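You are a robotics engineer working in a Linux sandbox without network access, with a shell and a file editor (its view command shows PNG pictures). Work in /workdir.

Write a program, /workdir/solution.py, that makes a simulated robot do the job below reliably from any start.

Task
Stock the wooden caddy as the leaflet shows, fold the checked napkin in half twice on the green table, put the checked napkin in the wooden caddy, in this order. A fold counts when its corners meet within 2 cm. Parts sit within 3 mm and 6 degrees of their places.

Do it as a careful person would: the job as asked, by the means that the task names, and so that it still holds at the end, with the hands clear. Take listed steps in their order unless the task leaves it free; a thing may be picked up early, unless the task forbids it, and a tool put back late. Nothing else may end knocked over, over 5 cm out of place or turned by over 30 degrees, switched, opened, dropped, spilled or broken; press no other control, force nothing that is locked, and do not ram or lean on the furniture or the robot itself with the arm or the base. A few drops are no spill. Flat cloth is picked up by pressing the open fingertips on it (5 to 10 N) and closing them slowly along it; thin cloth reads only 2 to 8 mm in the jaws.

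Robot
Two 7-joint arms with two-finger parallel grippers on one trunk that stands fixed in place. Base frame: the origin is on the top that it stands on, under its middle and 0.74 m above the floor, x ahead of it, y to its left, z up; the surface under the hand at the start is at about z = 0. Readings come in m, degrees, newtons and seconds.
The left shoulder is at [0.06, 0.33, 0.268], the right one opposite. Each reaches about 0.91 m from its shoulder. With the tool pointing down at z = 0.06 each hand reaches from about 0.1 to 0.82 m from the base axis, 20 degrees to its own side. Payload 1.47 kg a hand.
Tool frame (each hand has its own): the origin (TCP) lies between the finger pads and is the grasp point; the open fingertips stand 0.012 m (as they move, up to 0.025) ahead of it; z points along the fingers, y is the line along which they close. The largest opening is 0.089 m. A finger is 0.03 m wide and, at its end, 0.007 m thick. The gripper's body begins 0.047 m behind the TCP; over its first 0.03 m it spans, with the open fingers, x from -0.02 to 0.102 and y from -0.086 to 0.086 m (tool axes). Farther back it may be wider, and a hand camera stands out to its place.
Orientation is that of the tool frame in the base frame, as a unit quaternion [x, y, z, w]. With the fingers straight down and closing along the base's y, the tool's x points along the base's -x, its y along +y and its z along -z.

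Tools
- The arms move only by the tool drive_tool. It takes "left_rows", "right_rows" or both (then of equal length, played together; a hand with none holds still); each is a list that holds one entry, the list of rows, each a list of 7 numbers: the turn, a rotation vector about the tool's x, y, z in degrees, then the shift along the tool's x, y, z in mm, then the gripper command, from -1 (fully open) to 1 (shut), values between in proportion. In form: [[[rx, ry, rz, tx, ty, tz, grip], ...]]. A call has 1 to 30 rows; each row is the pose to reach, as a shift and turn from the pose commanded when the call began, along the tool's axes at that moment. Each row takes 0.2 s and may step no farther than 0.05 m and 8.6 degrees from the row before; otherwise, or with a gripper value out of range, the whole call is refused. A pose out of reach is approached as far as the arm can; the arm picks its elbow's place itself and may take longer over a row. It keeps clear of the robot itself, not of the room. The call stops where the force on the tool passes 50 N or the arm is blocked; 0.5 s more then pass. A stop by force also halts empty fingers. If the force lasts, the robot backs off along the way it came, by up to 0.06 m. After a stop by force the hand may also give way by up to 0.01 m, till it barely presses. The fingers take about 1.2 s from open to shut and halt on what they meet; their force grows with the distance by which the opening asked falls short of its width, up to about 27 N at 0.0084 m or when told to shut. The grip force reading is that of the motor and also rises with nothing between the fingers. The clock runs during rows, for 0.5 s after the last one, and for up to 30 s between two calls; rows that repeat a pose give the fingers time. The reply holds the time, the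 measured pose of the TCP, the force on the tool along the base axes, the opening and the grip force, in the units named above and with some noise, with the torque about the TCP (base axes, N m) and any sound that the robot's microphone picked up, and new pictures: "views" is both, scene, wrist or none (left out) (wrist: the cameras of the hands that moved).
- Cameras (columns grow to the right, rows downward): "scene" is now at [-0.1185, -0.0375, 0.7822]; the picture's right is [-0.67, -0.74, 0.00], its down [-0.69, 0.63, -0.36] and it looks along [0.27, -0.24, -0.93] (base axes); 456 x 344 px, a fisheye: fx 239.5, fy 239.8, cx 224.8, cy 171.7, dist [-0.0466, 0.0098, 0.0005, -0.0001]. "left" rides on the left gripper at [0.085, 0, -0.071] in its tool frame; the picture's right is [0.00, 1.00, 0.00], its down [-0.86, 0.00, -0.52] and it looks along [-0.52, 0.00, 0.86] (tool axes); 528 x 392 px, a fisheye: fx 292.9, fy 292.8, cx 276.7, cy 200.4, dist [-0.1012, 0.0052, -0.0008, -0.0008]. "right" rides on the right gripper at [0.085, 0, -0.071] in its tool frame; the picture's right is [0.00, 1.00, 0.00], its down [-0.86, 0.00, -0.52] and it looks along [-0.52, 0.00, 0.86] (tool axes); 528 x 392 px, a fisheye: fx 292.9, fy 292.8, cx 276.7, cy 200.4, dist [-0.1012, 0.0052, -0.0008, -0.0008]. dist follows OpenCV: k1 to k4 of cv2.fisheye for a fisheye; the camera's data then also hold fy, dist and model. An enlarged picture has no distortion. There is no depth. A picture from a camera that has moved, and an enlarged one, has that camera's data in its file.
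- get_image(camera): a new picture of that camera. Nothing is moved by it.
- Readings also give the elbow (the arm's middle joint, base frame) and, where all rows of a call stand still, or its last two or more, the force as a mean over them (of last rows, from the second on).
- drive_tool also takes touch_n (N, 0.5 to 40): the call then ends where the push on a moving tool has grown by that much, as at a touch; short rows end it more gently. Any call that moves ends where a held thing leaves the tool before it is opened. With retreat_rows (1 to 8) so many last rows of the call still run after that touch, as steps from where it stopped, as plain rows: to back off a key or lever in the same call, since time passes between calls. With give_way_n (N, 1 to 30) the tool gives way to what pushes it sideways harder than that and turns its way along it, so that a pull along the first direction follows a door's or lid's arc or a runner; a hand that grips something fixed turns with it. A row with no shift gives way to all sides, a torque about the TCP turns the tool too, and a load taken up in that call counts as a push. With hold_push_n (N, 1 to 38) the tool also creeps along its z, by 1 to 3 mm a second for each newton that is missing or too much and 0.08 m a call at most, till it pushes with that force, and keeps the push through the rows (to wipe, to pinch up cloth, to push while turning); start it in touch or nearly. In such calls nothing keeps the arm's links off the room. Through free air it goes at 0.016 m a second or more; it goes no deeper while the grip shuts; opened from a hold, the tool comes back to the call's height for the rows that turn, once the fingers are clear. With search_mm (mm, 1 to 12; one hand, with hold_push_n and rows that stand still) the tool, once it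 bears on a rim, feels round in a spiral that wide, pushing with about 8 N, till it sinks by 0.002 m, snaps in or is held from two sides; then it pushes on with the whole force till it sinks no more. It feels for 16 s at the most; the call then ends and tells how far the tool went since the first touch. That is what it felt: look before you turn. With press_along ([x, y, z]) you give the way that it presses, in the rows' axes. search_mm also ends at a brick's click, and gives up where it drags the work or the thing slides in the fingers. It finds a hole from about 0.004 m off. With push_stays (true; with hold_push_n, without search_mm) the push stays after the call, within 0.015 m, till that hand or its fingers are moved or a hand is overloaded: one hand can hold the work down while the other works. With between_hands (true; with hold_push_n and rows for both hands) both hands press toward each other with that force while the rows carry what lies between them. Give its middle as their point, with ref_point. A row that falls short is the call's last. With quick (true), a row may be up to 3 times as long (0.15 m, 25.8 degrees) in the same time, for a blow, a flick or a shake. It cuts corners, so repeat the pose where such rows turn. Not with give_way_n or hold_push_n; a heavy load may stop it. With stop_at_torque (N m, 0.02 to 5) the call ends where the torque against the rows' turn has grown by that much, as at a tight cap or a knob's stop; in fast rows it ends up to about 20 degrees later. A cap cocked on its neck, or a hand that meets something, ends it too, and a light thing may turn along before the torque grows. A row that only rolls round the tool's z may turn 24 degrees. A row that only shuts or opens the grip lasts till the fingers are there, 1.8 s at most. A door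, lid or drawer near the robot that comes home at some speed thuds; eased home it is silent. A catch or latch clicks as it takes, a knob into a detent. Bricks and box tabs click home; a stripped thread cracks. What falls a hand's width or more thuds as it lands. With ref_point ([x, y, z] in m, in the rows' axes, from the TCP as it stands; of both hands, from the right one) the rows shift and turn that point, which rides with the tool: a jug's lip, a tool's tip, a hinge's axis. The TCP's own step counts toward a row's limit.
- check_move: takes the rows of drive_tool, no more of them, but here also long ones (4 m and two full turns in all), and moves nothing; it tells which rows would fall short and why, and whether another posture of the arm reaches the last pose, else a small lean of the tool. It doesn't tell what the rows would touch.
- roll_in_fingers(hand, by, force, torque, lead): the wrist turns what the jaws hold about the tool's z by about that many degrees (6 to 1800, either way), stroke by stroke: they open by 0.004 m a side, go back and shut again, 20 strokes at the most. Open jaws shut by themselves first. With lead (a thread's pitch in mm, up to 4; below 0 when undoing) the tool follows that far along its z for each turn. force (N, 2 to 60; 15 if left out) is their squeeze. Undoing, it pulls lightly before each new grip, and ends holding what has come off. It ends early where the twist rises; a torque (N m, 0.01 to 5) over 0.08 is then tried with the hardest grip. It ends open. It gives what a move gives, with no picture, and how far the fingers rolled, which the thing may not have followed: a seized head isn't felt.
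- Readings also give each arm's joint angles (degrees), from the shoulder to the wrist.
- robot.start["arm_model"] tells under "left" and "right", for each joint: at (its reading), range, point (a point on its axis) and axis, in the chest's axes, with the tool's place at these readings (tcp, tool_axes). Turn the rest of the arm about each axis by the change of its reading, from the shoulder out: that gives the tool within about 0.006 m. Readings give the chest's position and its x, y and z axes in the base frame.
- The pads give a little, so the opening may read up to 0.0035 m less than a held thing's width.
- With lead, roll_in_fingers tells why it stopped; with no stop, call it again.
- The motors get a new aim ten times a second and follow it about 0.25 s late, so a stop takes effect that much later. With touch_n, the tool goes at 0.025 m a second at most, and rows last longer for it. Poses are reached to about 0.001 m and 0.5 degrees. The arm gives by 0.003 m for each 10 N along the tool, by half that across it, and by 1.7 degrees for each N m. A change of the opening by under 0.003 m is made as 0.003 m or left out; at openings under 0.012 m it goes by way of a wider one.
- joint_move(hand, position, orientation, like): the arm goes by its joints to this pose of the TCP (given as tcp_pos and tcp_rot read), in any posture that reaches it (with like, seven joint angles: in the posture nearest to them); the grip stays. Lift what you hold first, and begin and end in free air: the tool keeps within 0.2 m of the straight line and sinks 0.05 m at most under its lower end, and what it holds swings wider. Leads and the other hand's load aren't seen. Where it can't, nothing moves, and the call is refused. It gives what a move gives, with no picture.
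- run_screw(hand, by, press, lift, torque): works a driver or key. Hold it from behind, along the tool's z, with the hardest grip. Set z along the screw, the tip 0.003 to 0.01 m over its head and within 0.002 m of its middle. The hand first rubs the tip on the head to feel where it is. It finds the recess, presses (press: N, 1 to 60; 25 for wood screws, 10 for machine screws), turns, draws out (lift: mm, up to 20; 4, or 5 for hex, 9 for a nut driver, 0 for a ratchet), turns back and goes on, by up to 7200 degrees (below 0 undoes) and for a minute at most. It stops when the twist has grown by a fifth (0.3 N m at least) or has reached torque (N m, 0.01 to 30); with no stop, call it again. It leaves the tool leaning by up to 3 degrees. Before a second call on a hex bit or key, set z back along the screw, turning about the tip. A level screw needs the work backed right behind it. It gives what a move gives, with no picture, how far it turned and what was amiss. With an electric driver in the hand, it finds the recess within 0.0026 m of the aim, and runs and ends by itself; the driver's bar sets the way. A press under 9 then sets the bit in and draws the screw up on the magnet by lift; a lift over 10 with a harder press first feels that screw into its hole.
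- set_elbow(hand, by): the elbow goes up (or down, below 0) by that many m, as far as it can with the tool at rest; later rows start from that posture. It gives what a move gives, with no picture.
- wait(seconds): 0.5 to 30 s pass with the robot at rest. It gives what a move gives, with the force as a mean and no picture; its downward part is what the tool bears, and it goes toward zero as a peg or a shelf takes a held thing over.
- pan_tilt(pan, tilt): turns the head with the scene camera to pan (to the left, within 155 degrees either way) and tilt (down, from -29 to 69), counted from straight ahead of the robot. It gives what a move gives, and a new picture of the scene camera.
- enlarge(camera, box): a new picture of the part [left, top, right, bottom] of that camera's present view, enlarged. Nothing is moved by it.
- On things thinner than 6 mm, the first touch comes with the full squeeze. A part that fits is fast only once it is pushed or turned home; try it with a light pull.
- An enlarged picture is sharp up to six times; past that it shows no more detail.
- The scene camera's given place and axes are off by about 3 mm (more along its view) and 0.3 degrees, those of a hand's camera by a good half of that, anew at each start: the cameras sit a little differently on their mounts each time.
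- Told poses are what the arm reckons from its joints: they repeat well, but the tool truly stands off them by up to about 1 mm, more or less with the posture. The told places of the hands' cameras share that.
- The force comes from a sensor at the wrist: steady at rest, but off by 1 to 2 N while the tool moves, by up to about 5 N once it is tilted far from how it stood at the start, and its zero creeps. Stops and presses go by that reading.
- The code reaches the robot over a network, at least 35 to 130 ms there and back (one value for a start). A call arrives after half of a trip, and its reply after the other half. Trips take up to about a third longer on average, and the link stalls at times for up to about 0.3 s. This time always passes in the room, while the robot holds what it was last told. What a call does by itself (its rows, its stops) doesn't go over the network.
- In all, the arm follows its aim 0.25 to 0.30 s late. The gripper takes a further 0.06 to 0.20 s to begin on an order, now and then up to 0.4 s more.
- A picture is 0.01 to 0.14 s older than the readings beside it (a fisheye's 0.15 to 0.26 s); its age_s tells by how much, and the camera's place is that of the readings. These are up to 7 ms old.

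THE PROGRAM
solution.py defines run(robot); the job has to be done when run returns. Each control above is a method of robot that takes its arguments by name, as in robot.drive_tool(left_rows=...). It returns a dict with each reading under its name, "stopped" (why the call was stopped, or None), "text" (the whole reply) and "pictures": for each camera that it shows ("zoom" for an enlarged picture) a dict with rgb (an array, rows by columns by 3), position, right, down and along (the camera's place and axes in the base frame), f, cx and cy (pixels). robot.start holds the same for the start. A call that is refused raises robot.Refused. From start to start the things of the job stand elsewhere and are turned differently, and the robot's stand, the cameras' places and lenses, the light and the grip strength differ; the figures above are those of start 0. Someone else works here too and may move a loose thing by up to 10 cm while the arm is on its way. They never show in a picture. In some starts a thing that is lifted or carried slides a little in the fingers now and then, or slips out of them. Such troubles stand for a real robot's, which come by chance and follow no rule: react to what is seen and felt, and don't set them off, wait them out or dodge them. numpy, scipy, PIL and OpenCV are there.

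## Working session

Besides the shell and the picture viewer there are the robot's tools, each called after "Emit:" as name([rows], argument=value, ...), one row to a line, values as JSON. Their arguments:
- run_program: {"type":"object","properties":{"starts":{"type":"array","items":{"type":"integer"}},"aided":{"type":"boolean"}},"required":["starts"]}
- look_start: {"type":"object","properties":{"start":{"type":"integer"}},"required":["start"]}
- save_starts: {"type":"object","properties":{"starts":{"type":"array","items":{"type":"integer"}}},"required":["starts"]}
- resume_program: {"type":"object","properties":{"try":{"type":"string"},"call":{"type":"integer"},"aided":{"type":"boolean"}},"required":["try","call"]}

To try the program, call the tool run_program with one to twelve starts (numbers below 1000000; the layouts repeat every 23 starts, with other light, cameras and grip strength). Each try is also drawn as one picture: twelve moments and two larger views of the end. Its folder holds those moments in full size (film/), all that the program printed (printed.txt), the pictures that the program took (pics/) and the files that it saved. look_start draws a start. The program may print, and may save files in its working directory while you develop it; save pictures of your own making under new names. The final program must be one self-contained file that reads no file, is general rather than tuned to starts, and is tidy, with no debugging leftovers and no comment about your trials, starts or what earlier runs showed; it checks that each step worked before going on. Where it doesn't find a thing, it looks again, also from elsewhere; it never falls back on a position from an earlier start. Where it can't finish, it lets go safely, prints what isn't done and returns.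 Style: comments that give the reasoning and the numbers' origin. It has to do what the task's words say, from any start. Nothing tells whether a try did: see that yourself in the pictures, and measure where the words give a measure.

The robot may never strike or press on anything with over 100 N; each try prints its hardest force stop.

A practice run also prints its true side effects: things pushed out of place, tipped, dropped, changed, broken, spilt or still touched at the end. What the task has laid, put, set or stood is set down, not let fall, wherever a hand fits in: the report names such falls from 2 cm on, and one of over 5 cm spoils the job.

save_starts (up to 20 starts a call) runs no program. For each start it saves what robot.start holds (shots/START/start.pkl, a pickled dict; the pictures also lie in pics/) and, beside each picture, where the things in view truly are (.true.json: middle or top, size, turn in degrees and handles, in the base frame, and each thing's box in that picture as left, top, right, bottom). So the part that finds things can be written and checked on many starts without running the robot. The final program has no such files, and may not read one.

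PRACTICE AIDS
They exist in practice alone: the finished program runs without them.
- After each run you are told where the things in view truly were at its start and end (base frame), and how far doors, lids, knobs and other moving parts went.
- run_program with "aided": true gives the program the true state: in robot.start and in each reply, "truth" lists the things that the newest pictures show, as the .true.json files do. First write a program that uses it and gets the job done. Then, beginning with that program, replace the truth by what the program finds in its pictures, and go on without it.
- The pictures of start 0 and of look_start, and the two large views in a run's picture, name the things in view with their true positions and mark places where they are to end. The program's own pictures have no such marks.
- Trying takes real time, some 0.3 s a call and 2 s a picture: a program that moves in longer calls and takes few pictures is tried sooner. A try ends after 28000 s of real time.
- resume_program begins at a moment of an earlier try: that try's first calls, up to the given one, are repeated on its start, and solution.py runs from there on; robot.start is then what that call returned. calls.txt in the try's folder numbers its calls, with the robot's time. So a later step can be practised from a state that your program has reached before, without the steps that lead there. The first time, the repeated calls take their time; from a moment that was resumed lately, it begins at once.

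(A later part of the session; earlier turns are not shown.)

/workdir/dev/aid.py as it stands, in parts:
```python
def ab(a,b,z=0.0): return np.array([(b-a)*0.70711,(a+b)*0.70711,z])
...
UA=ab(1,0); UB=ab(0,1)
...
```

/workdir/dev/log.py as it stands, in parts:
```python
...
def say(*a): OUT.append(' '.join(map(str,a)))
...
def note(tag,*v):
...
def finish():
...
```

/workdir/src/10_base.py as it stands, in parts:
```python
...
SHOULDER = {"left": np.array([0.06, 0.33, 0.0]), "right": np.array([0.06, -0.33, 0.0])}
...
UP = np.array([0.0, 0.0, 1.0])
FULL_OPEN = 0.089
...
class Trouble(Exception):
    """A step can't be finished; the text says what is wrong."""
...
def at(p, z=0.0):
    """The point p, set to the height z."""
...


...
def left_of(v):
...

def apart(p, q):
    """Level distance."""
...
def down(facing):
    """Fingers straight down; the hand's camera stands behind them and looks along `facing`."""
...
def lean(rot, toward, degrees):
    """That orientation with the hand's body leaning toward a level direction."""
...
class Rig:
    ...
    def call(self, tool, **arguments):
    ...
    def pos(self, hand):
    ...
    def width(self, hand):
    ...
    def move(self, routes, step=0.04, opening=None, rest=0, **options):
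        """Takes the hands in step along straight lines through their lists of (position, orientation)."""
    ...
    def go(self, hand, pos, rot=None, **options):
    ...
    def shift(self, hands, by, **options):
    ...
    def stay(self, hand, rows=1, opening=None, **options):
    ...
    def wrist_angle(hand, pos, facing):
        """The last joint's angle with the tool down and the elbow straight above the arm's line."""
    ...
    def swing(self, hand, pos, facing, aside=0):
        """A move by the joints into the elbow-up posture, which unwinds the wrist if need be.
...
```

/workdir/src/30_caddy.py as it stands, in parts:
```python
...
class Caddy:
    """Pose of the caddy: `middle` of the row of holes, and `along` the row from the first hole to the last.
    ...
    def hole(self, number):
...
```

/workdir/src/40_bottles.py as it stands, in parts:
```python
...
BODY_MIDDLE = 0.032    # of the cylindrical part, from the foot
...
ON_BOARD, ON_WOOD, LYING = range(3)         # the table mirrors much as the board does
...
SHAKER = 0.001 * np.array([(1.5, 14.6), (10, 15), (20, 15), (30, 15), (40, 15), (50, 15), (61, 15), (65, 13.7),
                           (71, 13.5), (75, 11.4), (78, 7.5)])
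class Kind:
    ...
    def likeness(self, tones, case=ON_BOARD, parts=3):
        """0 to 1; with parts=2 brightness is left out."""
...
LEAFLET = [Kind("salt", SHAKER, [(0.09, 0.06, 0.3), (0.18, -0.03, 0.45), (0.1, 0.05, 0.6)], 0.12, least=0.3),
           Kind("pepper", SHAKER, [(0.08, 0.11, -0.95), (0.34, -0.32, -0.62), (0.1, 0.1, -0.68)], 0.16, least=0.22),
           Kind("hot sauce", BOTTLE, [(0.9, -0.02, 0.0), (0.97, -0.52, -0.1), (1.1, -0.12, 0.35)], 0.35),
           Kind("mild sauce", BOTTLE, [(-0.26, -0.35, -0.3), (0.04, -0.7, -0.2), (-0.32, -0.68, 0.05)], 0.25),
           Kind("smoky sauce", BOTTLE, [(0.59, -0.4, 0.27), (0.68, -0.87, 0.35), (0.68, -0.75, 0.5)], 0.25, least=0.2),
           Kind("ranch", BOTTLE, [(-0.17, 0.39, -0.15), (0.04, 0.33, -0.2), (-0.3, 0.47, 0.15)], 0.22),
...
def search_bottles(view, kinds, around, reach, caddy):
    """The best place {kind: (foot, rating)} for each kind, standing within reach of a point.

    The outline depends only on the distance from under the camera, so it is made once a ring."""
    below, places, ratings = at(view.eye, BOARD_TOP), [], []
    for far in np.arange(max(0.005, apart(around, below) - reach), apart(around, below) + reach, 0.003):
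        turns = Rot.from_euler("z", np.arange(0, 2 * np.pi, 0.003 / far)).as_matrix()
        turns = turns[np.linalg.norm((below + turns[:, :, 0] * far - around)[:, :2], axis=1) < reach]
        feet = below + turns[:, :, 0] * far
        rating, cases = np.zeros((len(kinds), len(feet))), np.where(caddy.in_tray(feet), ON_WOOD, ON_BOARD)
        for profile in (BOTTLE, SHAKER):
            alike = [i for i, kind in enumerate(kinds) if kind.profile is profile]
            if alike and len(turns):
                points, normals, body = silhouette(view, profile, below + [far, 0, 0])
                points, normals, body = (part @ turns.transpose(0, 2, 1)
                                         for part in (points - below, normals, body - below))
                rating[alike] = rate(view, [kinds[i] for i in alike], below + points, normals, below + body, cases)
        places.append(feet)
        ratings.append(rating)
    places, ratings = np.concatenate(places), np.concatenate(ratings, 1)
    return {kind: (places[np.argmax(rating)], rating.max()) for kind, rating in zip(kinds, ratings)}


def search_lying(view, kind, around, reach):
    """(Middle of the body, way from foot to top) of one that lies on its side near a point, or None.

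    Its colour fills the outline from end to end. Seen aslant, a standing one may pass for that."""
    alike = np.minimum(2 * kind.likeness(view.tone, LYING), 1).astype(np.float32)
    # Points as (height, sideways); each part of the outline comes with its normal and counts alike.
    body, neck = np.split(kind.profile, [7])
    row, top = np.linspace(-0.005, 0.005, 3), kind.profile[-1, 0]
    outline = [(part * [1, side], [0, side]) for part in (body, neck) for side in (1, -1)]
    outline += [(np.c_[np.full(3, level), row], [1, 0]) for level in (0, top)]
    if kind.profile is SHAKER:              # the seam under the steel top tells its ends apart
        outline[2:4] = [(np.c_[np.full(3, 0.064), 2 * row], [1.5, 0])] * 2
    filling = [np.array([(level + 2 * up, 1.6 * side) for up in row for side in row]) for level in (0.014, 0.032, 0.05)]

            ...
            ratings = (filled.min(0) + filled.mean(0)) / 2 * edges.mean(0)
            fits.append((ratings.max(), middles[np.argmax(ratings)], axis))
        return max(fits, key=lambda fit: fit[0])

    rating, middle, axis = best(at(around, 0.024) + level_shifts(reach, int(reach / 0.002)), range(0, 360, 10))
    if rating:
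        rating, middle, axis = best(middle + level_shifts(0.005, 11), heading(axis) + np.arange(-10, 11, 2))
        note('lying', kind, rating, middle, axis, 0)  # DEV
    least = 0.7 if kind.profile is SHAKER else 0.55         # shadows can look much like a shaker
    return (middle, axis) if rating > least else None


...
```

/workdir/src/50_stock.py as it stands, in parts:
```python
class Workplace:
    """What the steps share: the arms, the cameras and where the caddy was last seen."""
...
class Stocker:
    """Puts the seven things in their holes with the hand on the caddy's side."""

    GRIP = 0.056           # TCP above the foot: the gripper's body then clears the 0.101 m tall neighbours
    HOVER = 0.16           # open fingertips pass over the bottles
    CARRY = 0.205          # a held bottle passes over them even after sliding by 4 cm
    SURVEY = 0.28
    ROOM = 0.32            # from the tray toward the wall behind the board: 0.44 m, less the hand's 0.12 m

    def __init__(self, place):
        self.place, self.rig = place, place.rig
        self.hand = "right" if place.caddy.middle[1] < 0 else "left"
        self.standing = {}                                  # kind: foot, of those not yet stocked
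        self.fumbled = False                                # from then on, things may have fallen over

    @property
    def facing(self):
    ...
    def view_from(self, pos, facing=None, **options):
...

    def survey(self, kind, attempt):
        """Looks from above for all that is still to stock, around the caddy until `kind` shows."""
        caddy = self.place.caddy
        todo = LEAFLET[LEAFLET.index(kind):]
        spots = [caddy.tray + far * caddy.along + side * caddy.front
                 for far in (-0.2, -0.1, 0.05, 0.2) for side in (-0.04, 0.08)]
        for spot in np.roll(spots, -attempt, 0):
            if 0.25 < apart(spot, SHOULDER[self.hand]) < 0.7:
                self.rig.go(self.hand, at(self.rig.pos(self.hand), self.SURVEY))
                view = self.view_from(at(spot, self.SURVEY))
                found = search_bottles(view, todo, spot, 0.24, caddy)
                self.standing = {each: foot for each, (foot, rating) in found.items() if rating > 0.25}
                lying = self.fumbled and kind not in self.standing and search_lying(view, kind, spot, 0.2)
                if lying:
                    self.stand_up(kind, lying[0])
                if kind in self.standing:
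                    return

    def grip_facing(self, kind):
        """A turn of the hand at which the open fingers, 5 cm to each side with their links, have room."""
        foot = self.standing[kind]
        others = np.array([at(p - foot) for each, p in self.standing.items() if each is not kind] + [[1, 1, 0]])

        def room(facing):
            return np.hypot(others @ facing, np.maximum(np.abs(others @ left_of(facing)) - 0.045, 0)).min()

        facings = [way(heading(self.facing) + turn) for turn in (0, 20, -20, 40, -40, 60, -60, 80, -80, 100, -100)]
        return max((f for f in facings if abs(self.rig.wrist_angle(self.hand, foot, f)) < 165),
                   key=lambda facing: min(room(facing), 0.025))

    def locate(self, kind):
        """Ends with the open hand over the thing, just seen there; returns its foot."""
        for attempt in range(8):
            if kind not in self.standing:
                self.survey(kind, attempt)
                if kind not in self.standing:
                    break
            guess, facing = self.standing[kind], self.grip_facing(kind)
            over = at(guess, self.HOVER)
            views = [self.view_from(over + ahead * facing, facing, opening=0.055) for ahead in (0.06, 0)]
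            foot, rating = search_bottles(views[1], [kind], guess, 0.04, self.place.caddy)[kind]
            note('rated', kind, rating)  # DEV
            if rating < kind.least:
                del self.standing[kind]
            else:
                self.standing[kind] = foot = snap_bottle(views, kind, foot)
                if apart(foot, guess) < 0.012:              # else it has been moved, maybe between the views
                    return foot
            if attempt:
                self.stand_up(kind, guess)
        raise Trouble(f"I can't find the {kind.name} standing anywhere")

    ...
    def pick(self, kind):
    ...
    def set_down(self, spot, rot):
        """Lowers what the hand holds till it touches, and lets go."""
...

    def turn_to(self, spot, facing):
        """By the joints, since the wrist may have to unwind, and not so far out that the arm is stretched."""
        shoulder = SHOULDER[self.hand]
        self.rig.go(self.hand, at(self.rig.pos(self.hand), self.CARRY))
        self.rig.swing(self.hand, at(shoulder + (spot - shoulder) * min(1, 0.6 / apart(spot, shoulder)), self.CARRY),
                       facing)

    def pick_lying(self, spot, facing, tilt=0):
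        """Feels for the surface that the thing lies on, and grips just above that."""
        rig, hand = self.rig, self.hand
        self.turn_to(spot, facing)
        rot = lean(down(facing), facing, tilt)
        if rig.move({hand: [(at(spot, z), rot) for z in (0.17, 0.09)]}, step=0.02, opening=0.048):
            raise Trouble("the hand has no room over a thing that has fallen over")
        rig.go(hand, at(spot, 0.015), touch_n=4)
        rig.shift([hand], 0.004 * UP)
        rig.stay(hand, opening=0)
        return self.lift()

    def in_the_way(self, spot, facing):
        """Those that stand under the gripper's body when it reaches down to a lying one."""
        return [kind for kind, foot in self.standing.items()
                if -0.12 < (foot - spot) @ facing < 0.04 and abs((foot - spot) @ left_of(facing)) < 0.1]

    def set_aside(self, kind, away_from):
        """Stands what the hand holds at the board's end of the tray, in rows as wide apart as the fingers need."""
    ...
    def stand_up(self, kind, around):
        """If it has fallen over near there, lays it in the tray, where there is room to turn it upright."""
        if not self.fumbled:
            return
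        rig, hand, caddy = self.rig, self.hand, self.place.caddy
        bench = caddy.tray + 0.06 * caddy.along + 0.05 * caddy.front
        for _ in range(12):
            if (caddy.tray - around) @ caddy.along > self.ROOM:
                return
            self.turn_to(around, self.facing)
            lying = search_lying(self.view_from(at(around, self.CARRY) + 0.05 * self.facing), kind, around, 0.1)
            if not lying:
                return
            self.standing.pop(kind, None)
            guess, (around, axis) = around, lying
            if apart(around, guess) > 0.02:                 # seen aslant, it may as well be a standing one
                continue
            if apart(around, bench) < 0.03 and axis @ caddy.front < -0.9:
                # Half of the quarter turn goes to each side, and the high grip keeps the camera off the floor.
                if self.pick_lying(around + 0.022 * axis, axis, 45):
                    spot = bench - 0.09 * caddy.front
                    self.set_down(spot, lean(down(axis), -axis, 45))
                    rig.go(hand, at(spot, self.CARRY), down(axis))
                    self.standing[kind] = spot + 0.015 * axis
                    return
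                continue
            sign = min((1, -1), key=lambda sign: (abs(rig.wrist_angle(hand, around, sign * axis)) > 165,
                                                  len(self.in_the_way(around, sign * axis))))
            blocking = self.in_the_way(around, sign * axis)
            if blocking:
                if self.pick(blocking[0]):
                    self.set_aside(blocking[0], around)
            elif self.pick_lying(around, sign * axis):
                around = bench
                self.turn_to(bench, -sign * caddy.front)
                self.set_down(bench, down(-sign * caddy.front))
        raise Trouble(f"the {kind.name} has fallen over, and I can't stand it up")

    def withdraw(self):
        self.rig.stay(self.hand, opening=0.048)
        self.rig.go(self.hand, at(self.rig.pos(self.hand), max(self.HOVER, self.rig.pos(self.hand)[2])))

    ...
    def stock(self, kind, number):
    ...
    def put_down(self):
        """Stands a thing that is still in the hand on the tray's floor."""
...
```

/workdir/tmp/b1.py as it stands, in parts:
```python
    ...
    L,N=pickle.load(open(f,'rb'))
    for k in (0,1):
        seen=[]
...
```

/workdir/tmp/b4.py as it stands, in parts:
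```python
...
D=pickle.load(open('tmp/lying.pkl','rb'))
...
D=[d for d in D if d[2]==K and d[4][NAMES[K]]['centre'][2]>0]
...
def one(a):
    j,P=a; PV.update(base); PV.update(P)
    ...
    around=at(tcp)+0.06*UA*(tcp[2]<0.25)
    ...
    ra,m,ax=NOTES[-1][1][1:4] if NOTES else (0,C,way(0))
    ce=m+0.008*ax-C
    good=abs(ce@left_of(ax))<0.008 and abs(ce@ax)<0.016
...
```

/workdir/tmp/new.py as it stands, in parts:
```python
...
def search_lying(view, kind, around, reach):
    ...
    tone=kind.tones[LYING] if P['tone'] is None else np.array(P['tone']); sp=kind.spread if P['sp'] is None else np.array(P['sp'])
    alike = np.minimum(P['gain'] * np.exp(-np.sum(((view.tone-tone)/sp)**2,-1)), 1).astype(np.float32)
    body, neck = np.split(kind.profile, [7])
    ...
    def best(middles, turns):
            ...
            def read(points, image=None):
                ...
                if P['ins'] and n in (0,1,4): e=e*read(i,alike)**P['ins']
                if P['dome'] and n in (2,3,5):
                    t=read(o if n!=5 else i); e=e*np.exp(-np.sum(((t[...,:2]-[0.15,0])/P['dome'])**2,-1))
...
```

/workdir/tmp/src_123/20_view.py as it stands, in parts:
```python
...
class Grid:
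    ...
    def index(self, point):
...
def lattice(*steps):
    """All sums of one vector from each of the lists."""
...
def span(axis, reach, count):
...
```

```bash
cd /workdir && sed -i 's/for k in (0,1):/for k in range(7):/' tmp/b1.py && python3 tmp/b1.py | wc -l && python3 - <<'EOF'
p='/workdir/tmp/new.py'; s=open(p).read()
s=s.replace("sig=0)","sig=0,pw=1)").replace("np.exp(-np.sum(((view.tone-tone)/sp)**2,-1))","np.exp(-P['pw']*np.sum(((view.tone-tone)/sp)**2,-1))").replace("if P['dome'] and n in","if P['dome'] and kind.profile is SHAKER and n in")
open(p,'w').write(s)
p='/workdir/tmp/b4.py'; s=open(p).read()
s=s.replace("V=[View","D=D[::max(1,len(D)//40)]\nV=[View").replace("ce=m+0.008*ax-C","ce=m+(0.008 if k<2 else 0.015)*ax-C")
open(p,'w').write(s)
EOF
python3 tmp/b4.py 1 "[dict(tone=(0.13,0.05,-0.7),pw=p,gain=g,ins=i,dome=d) for p,g,i,d in ((1.5,1.5,0.5,0.4),(2,2,0.5,0.4),(2,2,0,0.4),(2,1.5,0,0),(2,2,1,0.4),(2,2,1,0.7))]"; python3 tmp/b4.py 0 "[{},dict(pw=2,gain=2),dict(pw=2,gain=2,ins=1,dome=0.4),dict(ins=1,dome=0.4)]"; for k in 2 3 5; do python3 tmp/b4.py $k "[{},dict(pw=2,gain=2,ins=1),dict(ins=1)]"; done
```

```text
80
{'tone': (0.13, 0.05, -0.7), 'pw': 1.5, 'gain': 1.5, 'ins': 0.5, 'dome': 0.4} good 41 of 60 [0.29 0.44 0.53 0.65] 
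   far 0.49@196:11 0.47@196:14 0.40@196:12 0.36@196:15 
   near 0.49@188:15 0.35@190:3 0.30@195:17 0.21@196:16
{'tone': (0.13, 0.05, -0.7), 'pw': 2, 'gain': 2, 'ins': 0.5, 'dome': 0.4} good 41 of 60 [0.29 0.44 0.53 0.66] 
   far 0.50@196:11 0.47@196:14 0.42@196:12 0.36@196:15 
   near 0.49@188:15 0.34@190:3 0.30@195:17 0.20@196:16
{'tone': (0.13, 0.05, -0.7), 'pw': 2, 'gain': 2, 'ins': 0, 'dome': 0.4} good 42 of 60 [0.35 0.53 0.6  0.69] 
   far 0.58@196:11 0.45@196:15 0.44@196:12 0.37@178:19 
   near 0.56@196:14 0.52@188:15 0.38@190:3 0.34@196:22 0.33@195:17 0.31@196:16
{'tone': (0.13, 0.05, -0.7), 'pw': 2, 'gain': 1.5, 'ins': 0, 'dome': 0} good 43 of 60 [0.35 0.47 0.61 0.67] 
   far 0.41@196:15 0.40@196:12 0.39@178:18 0.32@196:13 
   near 0.55@196:14 0.52@188:15 0.43@196:22 0.37@190:3 0.32@196:16 0.32@195:17
{'tone': (0.13, 0.05, -0.7), 'pw': 2, 'gain': 2, 'ins': 1, 'dome': 0.4} good 41 of 60 [0.29 0.42 0.51 0.65] 
   far 0.45@196:14 0.44@196:11 0.39@196:12 0.35@196:15 
   near 0.48@188:15 0.33@190:3 0.28@195:17 0.19@196:16
{'tone': (0.13, 0.05, -0.7), 'pw': 2, 'gain': 2, 'ins': 1, 'dome': 0.7} good 40 of 60 [0.31 0.44 0.57 0.67] 
   far 0.48@196:11 0.45@196:14 0.42@196:12 0.36@196:15 
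   near 0.48@188:15 0.42@188:13 0.34@190:3 0.30@195:17 0.29@196:18 0.20@196:16
{} good 53 of 64 [0.64 0.71 0.75 0.79] 
   far 0.60@192:9 0.56@190:4 0.53@193:7 0.50@190:8 
   near
{'pw': 2, 'gain': 2} good 53 of 64 [0.5  0.65 0.71 0.75] 
   far 0.60@192:9 0.53@193:7 0.51@190:4 0.50@190:8 
   near 0.24@191:8
{'pw': 2, 'gain': 2, 'ins': 1, 'dome': 0.4} good 51 of 64 [0.28 0.49 0.63 0.69] 
   far 0.55@192:8 0.54@192:9 0.51@193:7 0.49@190:8 
   near 0.61@192:7
{'ins': 1, 'dome': 0.4} good 53 of 64 [0.41 0.64 0.71 0.75] 
   far 0.54@193:7 0.54@192:9 0.54@190:4 0.48@190:8 
   near
{} good 46 of 54 [0.   0.   0.76 0.85] 
   far 0.12@193:1 0.05@178:4 0.02@192:8 0.01@192:6 
   near 0.45@178:1 0.26@192:3 0.13@193:3 0.05@177:23
{'pw': 2, 'gain': 2, 'ins': 1} good 44 of 54 [0.   0.   0.47 0.6 ] 
   far 0.03@193:1 0.02@178:4 0.01@192:8 0.01@177:23 
   near 0.23@190:4 0.21@178:1 0.14@178:3 0.12@192:3 0.04@193:3
{'ins': 1} good 44 of 54 [0.   0.   0.65 0.75] 
   far 0.05@193:1 0.03@178:4 0.02@192:8 0.02@177:23 
   near 0.27@178:1 0.26@190:4 0.21@178:3 0.16@192:3 0.07@193:3
{} good 23 of 23 [0.43 0.69 0.76 0.82] 
   far 
   near
{'pw': 2, 'gain': 2, 'ins': 1} good 23 of 23 [0.19 0.35 0.41 0.48] 
   far 
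   near
{'ins': 1} good 23 of 23 [0.31 0.53 0.57 0.66] 
   far 
   near
{} good 39 of 41 [0.   0.68 0.8  0.87] 
   far 
   near 0.37@189:32 0.37@178:5
{'pw': 2, 'gain': 2, 'ins': 1} good 38 of 41 [0.   0.48 0.54 0.62] 
   far 
   near 0.29@178:5 0.28@193:4 0.17@189:32
{'ins': 1} good 38 of 41 [0.   0.62 0.7  0.76] 
   far 0.22@189:32 
   near 0.39@193:4 0.32@178:5
```

```bash
cd /workdir && cp -r src tmp/src_140 && cp solution.py tmp/solution_140.py && python3 - <<'EOF'
p='src/40_bottles.py'; s=open(p).read()
s=s.replace('(0.34, -0.32, -0.62), (0.1, 0.1, -0.68)], 0.16','(0.34, -0.32, -0.62), (0.13, 0.05, -0.7)], 0.16')
s=s.replace('''    """(Middle of the body, way from foot to top) of one that lies on its side near a point, or None.

    Its colour fills the outline from end to end. Seen aslant, a standing one may pass for that."""
    alike = np.minimum(2 * kind.likeness(view.tone, LYING), 1).astype(np.float32)
''','''    """(Rating, middle of the body, way from foot to top) of one that lies on its side near a point, or None.

    Its colour fills the outline from end to end. Seen aslant, a standing one may pass for that."""
    alike = kind.likeness(view.tone, LYING)
    # The board has hardly more colour than the shakers, so their test is stricter.
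    alike = np.minimum(1.5 * alike ** 2 if kind.profile is SHAKER else 2 * alike, 1).astype(np.float32)
''')
s=s.replace('''    least = 0.7 if kind.profile is SHAKER else 0.55         # shadows can look much like a shaker
    return (middle, axis) if rating > least else None
''','''    return (rating, middle, axis) if rating > 0.45 else None
''')
open(p,'w').write(s)
EOF
rm tmp/new.py; python3 tmp/b3.py 0 | awk '$NF>25 || $6<0.6'
```

```text
136_start193 7 z0.16 off  18 true 0.26 along  21 side  10 ang -79 | best 0.47 219
137_start188 1 z0.28 off 115 true 0.00 along   8 side   0 ang  43 | best 0.14 373
137_start188 8 z0.21 off 222 true 0.00 along   8 side   0 ang  43 | best 0.34 450
137_start188 9 z0.20 off 158 true 0.00 along   8 side   0 ang  43 | best 0.09 407
137_start190 0 z0.28 off 138 true 0.30 along  22 side -10 ang  48 | best 0.35 424
137_start190 4 z0.20 off 191 true 0.00 along   8 side   0 ang  34 | best 0.45 381
137_start190 8 z0.20 off 103 true 0.00 along   8 side   0 ang  34 | best 0.48 323
137_start191 4 z0.21 off 256 true 0.43 along  13 side  -1 ang   4 | best 0.08 383
137_start191 6 z0.20 off 180 true 0.01 along  18 side  25 ang -44 | best 0.26 401
137_start192 9 z0.21 off 295 true 0.44 along   1 side -13 ang -49 | best 0.60 419
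```

View /workdir/tmp/a.png

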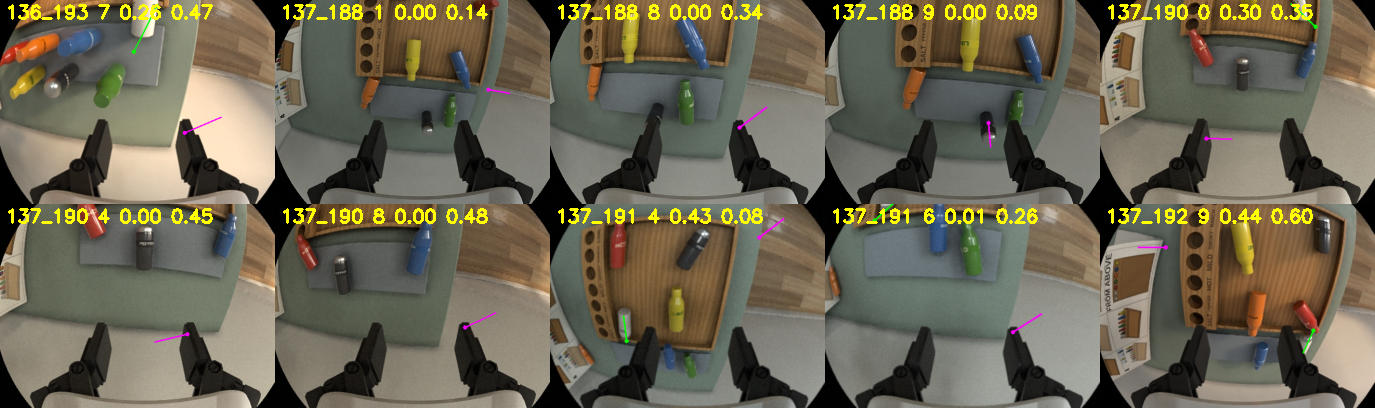

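```bash
cd /workdir && python3 - <<'EOF'
p='src/50_stock.py'; s=open(p).read()
def rep(a,b):
    global s
    assert s.count(a)==1,(s.count(a),a)
    s=s.replace(a,b)
rep('''    ROOM = 0.32            # from the tray toward the wall behind the board: 0.44 m, less the hand's 0.12 m
''','''    FREE = (0.425, 0.29)   # from the tray's middle to the wall behind the board, and to the leaflet behind the holes
''')
a=s.index('    def survey(self, kind, attempt):'); b=s.index('    def grip_facing')
s=s[:a]+'''    def survey(self, kind, attempt):
        """Looks from above for all that is still to stock, around the caddy until `kind` shows."""
        caddy, todo = self.place.caddy, LEAFLET[LEAFLET.index(kind):]
        spots = [caddy.tray + far * caddy.along + side * caddy.front
                 for far in (-0.2, -0.1, 0.05, 0.2) for side in (-0.04, 0.08)]
        self.standing, ratings, fallen = {}, dict.fromkeys(todo, 0.25), []
        for spot in np.roll(spots, -attempt, 0):
            if 0.25 < apart(spot, SHOULDER[self.hand]) < 0.7:
                self.rig.go(self.hand, at(self.rig.pos(self.hand), self.SURVEY))
                view = self.view_from(at(spot, self.SURVEY))
                for each, (foot, rating) in search_bottles(view, todo, spot, 0.24, caddy).items():
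                    if rating > ratings[each]:
                        self.standing[each], ratings[each] = foot, rating
                if kind in self.standing:
                    return
                fallen.append(self.fumbled and search_lying(view, kind, spot, 0.2))
        for _, middle, _ in sorted(filter(None, fallen), key=lambda lying: -lying[0])[:3]:
            if kind not in self.standing:
                self.stand_up(kind, middle)

'''+s[b:]
rep('''            if attempt:
                self.stand_up(kind, guess)
''','''            if attempt or kind not in self.standing:
                self.stand_up(kind, guess)
''')
a=s.index('    def turn_to(self'); b=s.index('    def pick_lying')
s=s[:a]+'''    def within(self, points, margin=0.11):
        """The nearest points that far from the wall and the leaflet; the hand's body needs 0.11 m to turn."""
        caddy = self.place.caddy
        axes = np.array([caddy.along, caddy.front])
        return points + np.maximum((caddy.tray - points) @ axes.T + margin - self.FREE, 0) @ axes

    def has_room(self, spot, facing):
        corners = spot + lattice([0.05 * facing, -0.11 * facing], span(left_of(facing), 0.09, 2))
        return np.allclose(self.within(corners, 0), corners)

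    def turn_to(self, spot, facing):
        """By the joints, since the wrist may have to unwind, and not so far out that the arm is stretched."""
        shoulder = SHOULDER[self.hand]
        spot = shoulder + (spot - shoulder) * min(1, 0.6 / apart(spot, shoulder))
        self.rig.go(self.hand, self.within(at(self.rig.pos(self.hand), self.CARRY)))
        self.rig.swing(self.hand, self.within(at(spot, self.CARRY)), facing)

'''+s[b:]
rep('''    def in_the_way(self''','''    def fetch_from_wall(self, middle, facing, to):
        """No finger fits between the wall and a shaker that has rolled there, but its length fits in the open hand.

        The lean keeps the wrist off the wall; any more would bring the camera down to the table."""
        rig, hand = self.rig, self.hand
        grip, rot = at(middle - 0.002 * facing, 0.015), lean(down(facing), -facing, 25)
        self.turn_to(middle, facing)
        rig.move({hand: [(grip + z * UP - 0.04 * facing, rot) for z in (0.18, 0.085)]}, step=0.02, opening=FULL_OPEN)
        rig.go(hand, grip, touch_n=4)
        rig.shift([hand], 0.003 * UP)
        rig.stay(hand, opening=0)
        rig.shift([hand], 0.06 * UP - 0.03 * facing, step=0.02)
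        note('ends', rig.width(hand))  # DEV
        if rig.width(hand) < 0.07:
            self.withdraw()
            return middle
        self.set_down(to, down(self.facing))
        return to

    def in_the_way(self''')
rep("if -0.12 < (foot - spot) @ facing < 0.04","if -0.14 < (foot - spot) @ facing < 0.04")
a=s.index('        for _ in range(12):'); b=s.index('            if apart(around, guess) > 0.02:')
s=s[:a]+'''        for _ in range(12):
            self.turn_to(around, self.facing)
            view = self.view_from(self.within(at(around, self.CARRY) + 0.05 * self.facing), opening=FULL_OPEN)
            lying = search_lying(view, kind, around, 0.1)
            if not lying or apart(self.within(lying[1], 0), lying[1]) > 0:      # wall and leaflet are as white as salt
                return
            self.standing.pop(kind, None)
            guess, (_, around, axis) = around, lying
'''+s[b:]
a=s.index('            sign = min((1, -1)'); b=s.index('        raise Trouble(f"the {kind.name} has fallen over')
s=s[:a]+'''            facings = [facing for facing in (axis, -axis) if self.has_room(around, facing)]
            to_wall = left_of(axis) * -np.sign(left_of(axis) @ caddy.along)
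            if not facings and (kind.profile is not SHAKER or to_wall @ caddy.along > -0.85):
                break
            facing = min(facings or [to_wall], key=lambda facing: (abs(rig.wrist_angle(hand, around, facing)) > 165,
                                                                   len(self.in_the_way(around, facing))))
            blocking = self.in_the_way(around, facing)
            if blocking:
                if self.pick(blocking[0]):
                    self.set_aside(blocking[0], around)
            elif not facings:
                around = self.fetch_from_wall(around + (SHAKER[-1, 0] / 2 - BODY_MIDDLE) * axis, facing, bench)
            elif self.pick_lying(around, facing):
                around, facing = bench, -(facing @ axis) * caddy.front
                self.turn_to(bench, facing)
                self.set_down(bench, down(facing))
'''+s[b:]
rep('''        self.rig.stay(self.hand, opening=0.048)
''','''        self.rig.stay(self.hand, opening=0.048 if self.rig.width(self.hand) < 0.07 else FULL_OPEN)
''')
open(p,'w').write(s)
EOF
cat > dev/e34.py <<'EOF'

def run(robot):
    try:
        w=Workplace(robot); rig=w.rig; rig.call('wait',seconds=0.5)
        rig.opening['right']=rig.width('right')
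        w.caddy=Caddy(ab(*PARAM.get('caddy',(-0.5196,0.038))),UA); s=Stocker(w); s.fumbled=True
        START=[ab(*x,0.008) for x in [(-.717,.297),(-.773,.180),(-.717,.064),(-.773,.258),(-.717,.141),(-.717,.219),(-.773,.103)]]
        first=PARAM['first']; s.standing={k:p for k,p in list(zip(LEAFLET,START))[first:]}
        for n,k in list(enumerate(LEAFLET))[first:PARAM.get('last',7)]:
            s.stock(k,n); say('IN%d@%d'%(n,len(TEXT)))
    except Trouble as e: say('TROUBLE',e); s.put_down()
    except Exception: say(traceback.format_exc()[-600:])
    finish()
EOF
./mkp.sh e34 "dict(first=1)"; awk 'length>120{print "long",FILENAME,FNR,length}' src/50_stock.py src/40_bottles.py
```

```text
(no output)
```

Emit:
resume_program(try="140_start202", call=44, aided=true)

```text
start 202: the program ran to its end; ended at 359 s after 185 calls; force stops 0; side effects: none; picture: runs/141_start202/film.png
truly, at the start (base frame, m): white shaker middle [0.717, -0.297, 0.048], turned 135.0 degrees; black shaker middle [0.674, -0.419, 0.048], turned 135.0 degrees; red sauce bottle middle [0.552, -0.462, 0.055], turned 135.0 degrees; green sauce bottle middle [0.729, -0.364, 0.055], turned 135.0 degrees; orange sauce bottle middle [0.607, -0.407, 0.055], turned 135.0 degrees; ranch bottle middle [0.662, -0.352, 0.055], turned 135.0 degrees; lime juice bottle middle [0.619, -0.474, 0.055], turned 135.0 degrees; checked napkin middle [0.194, 0.027, 0.014], its own corners [[0.247, 0.031, 0.001], [0.231, -0.056, 0.004], [0.12, -0.092, 0.001], [0.168, 0.155, 0.001]], 35% lying open; green table top [0.214, -0.26, 0.0], turned 135.0 degrees; wooden caddy top [0.508, -0.227, 0.006], turned 135.0 degrees; table caddy leaflet middle [0.284, -0.571, 0.133], turned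 121.0 degrees; wooden caddy middle [0.486, -0.249, 0.015], turned 135.0 degrees; bottle board middle [0.654, -0.4, 0.004], turned 135.0 degrees
truly, at the end (base frame, m): white shaker middle [0.475, -0.427, 0.048], turned 138.0 degrees; black shaker middle [0.447, -0.398, 0.048], turned -167.0 degrees; red sauce bottle middle [0.419, -0.369, 0.055], turned 132.0 degrees; green sauce bottle middle [0.307, -0.255, 0.055], turned 135.0 degrees; orange sauce bottle middle [0.363, -0.313, 0.055], turned 134.0 degrees; ranch bottle middle [0.336, -0.284, 0.055], turned 131.0 degrees; lime juice bottle middle [0.567, -0.508, 0.023], turned 123.0 degrees; checked napkin middle [0.194, 0.027, 0.014], its own corners [[0.247, 0.031, 0.001], [0.231, -0.056, 0.004], [0.12, -0.092, 0.001], [0.168, 0.155, 0.001]], 35% lying open; green table top [0.214, -0.26, 0.0], turned 135.0 degrees; wooden caddy top [0.506, -0.229, 0.006], turned 134.0 degrees; wooden caddy middle [0.484, -0.25, 0.015], turned 134.0 degrees; table caddy leaflet middle [0.284, -0.571, 0.133], turned 121.0 degrees; bottle board middle [0.654, -0.4, 0.004], turned 135.0 degrees; soup bowl middle [0.368, 0.679, 0.194], turned -135.0 degrees
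Rpepp0.06 
 L pepp 0.60 -930,173 -138 [-933,168,15 t90] 
 L pepp 0.64 -930,175 -140 [-933,168,15 t90] ends 0.0796 
 L pepp 0.84 -473,256 -128 [-473,250,21 t90] search IN1@85 IN2@103 short@104 search IN3@122 IN4@140 IN5@158 
 L lime 0.99 -763,53 -148 [-760,42,23 t90] 
 L lime 0.94 -762,51 -148 [-760,42,23 t90] Rlime0.21 IN6@185 elb-350@177 real 335
```

```bash
cd /workdir && python3 - <<'EOF'
p='src/40_bottles.py'; s=open(p).read()
def rep(a,b):
    global s
    assert s.count(a)==1,(s.count(a),a)
    s=s.replace(a,b)
rep('''    places, ratings = np.concatenate(places), np.concatenate(ratings, 1)
''','''    places, ratings = np.concatenate(places), np.concatenate(ratings, 1)
    for number in range(LEAFLET.index(kinds[0])):           # mirroring the wood, a stocked one may pass for another
        ratings[:, np.linalg.norm((places - caddy.hole(number))[:, :2], axis=1) < 0.025] = 0
''')
open(p,'w').write(s)
EOF
./mkp.sh e32 "dict(n=3,tilt=14)"; sed -i 's/K=set(rng.choice(7,PARAM\[.n.\],replace=False).tolist())/K=set(rng.choice(7,PARAM["n"],replace=False).tolist()+PARAM.get("also",[]))/' dev/e32.py; ./mkp.sh e32 "dict(n=2,tilt=12,also=[1])"; head -c 400 dev/e32.py
```

```text
def run(robot):
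    try:
        w=Workplace(robot); rig=w.rig
        seed=int(abs(robot.start['pictures']['scene']['rgb'].astype(float).sum()))
        rng=np.random.default_rng(seed); K=set(rng.choice(7,PARAM["n"],replace=False).tolist()+PARAM.get("also",[]))
        w.unfold_arms(); w.find_caddy(); s=Stocker(w); s.calibrate()
        lift=s.lift; cur=[None]; done=[0]
        def bad():
      
```

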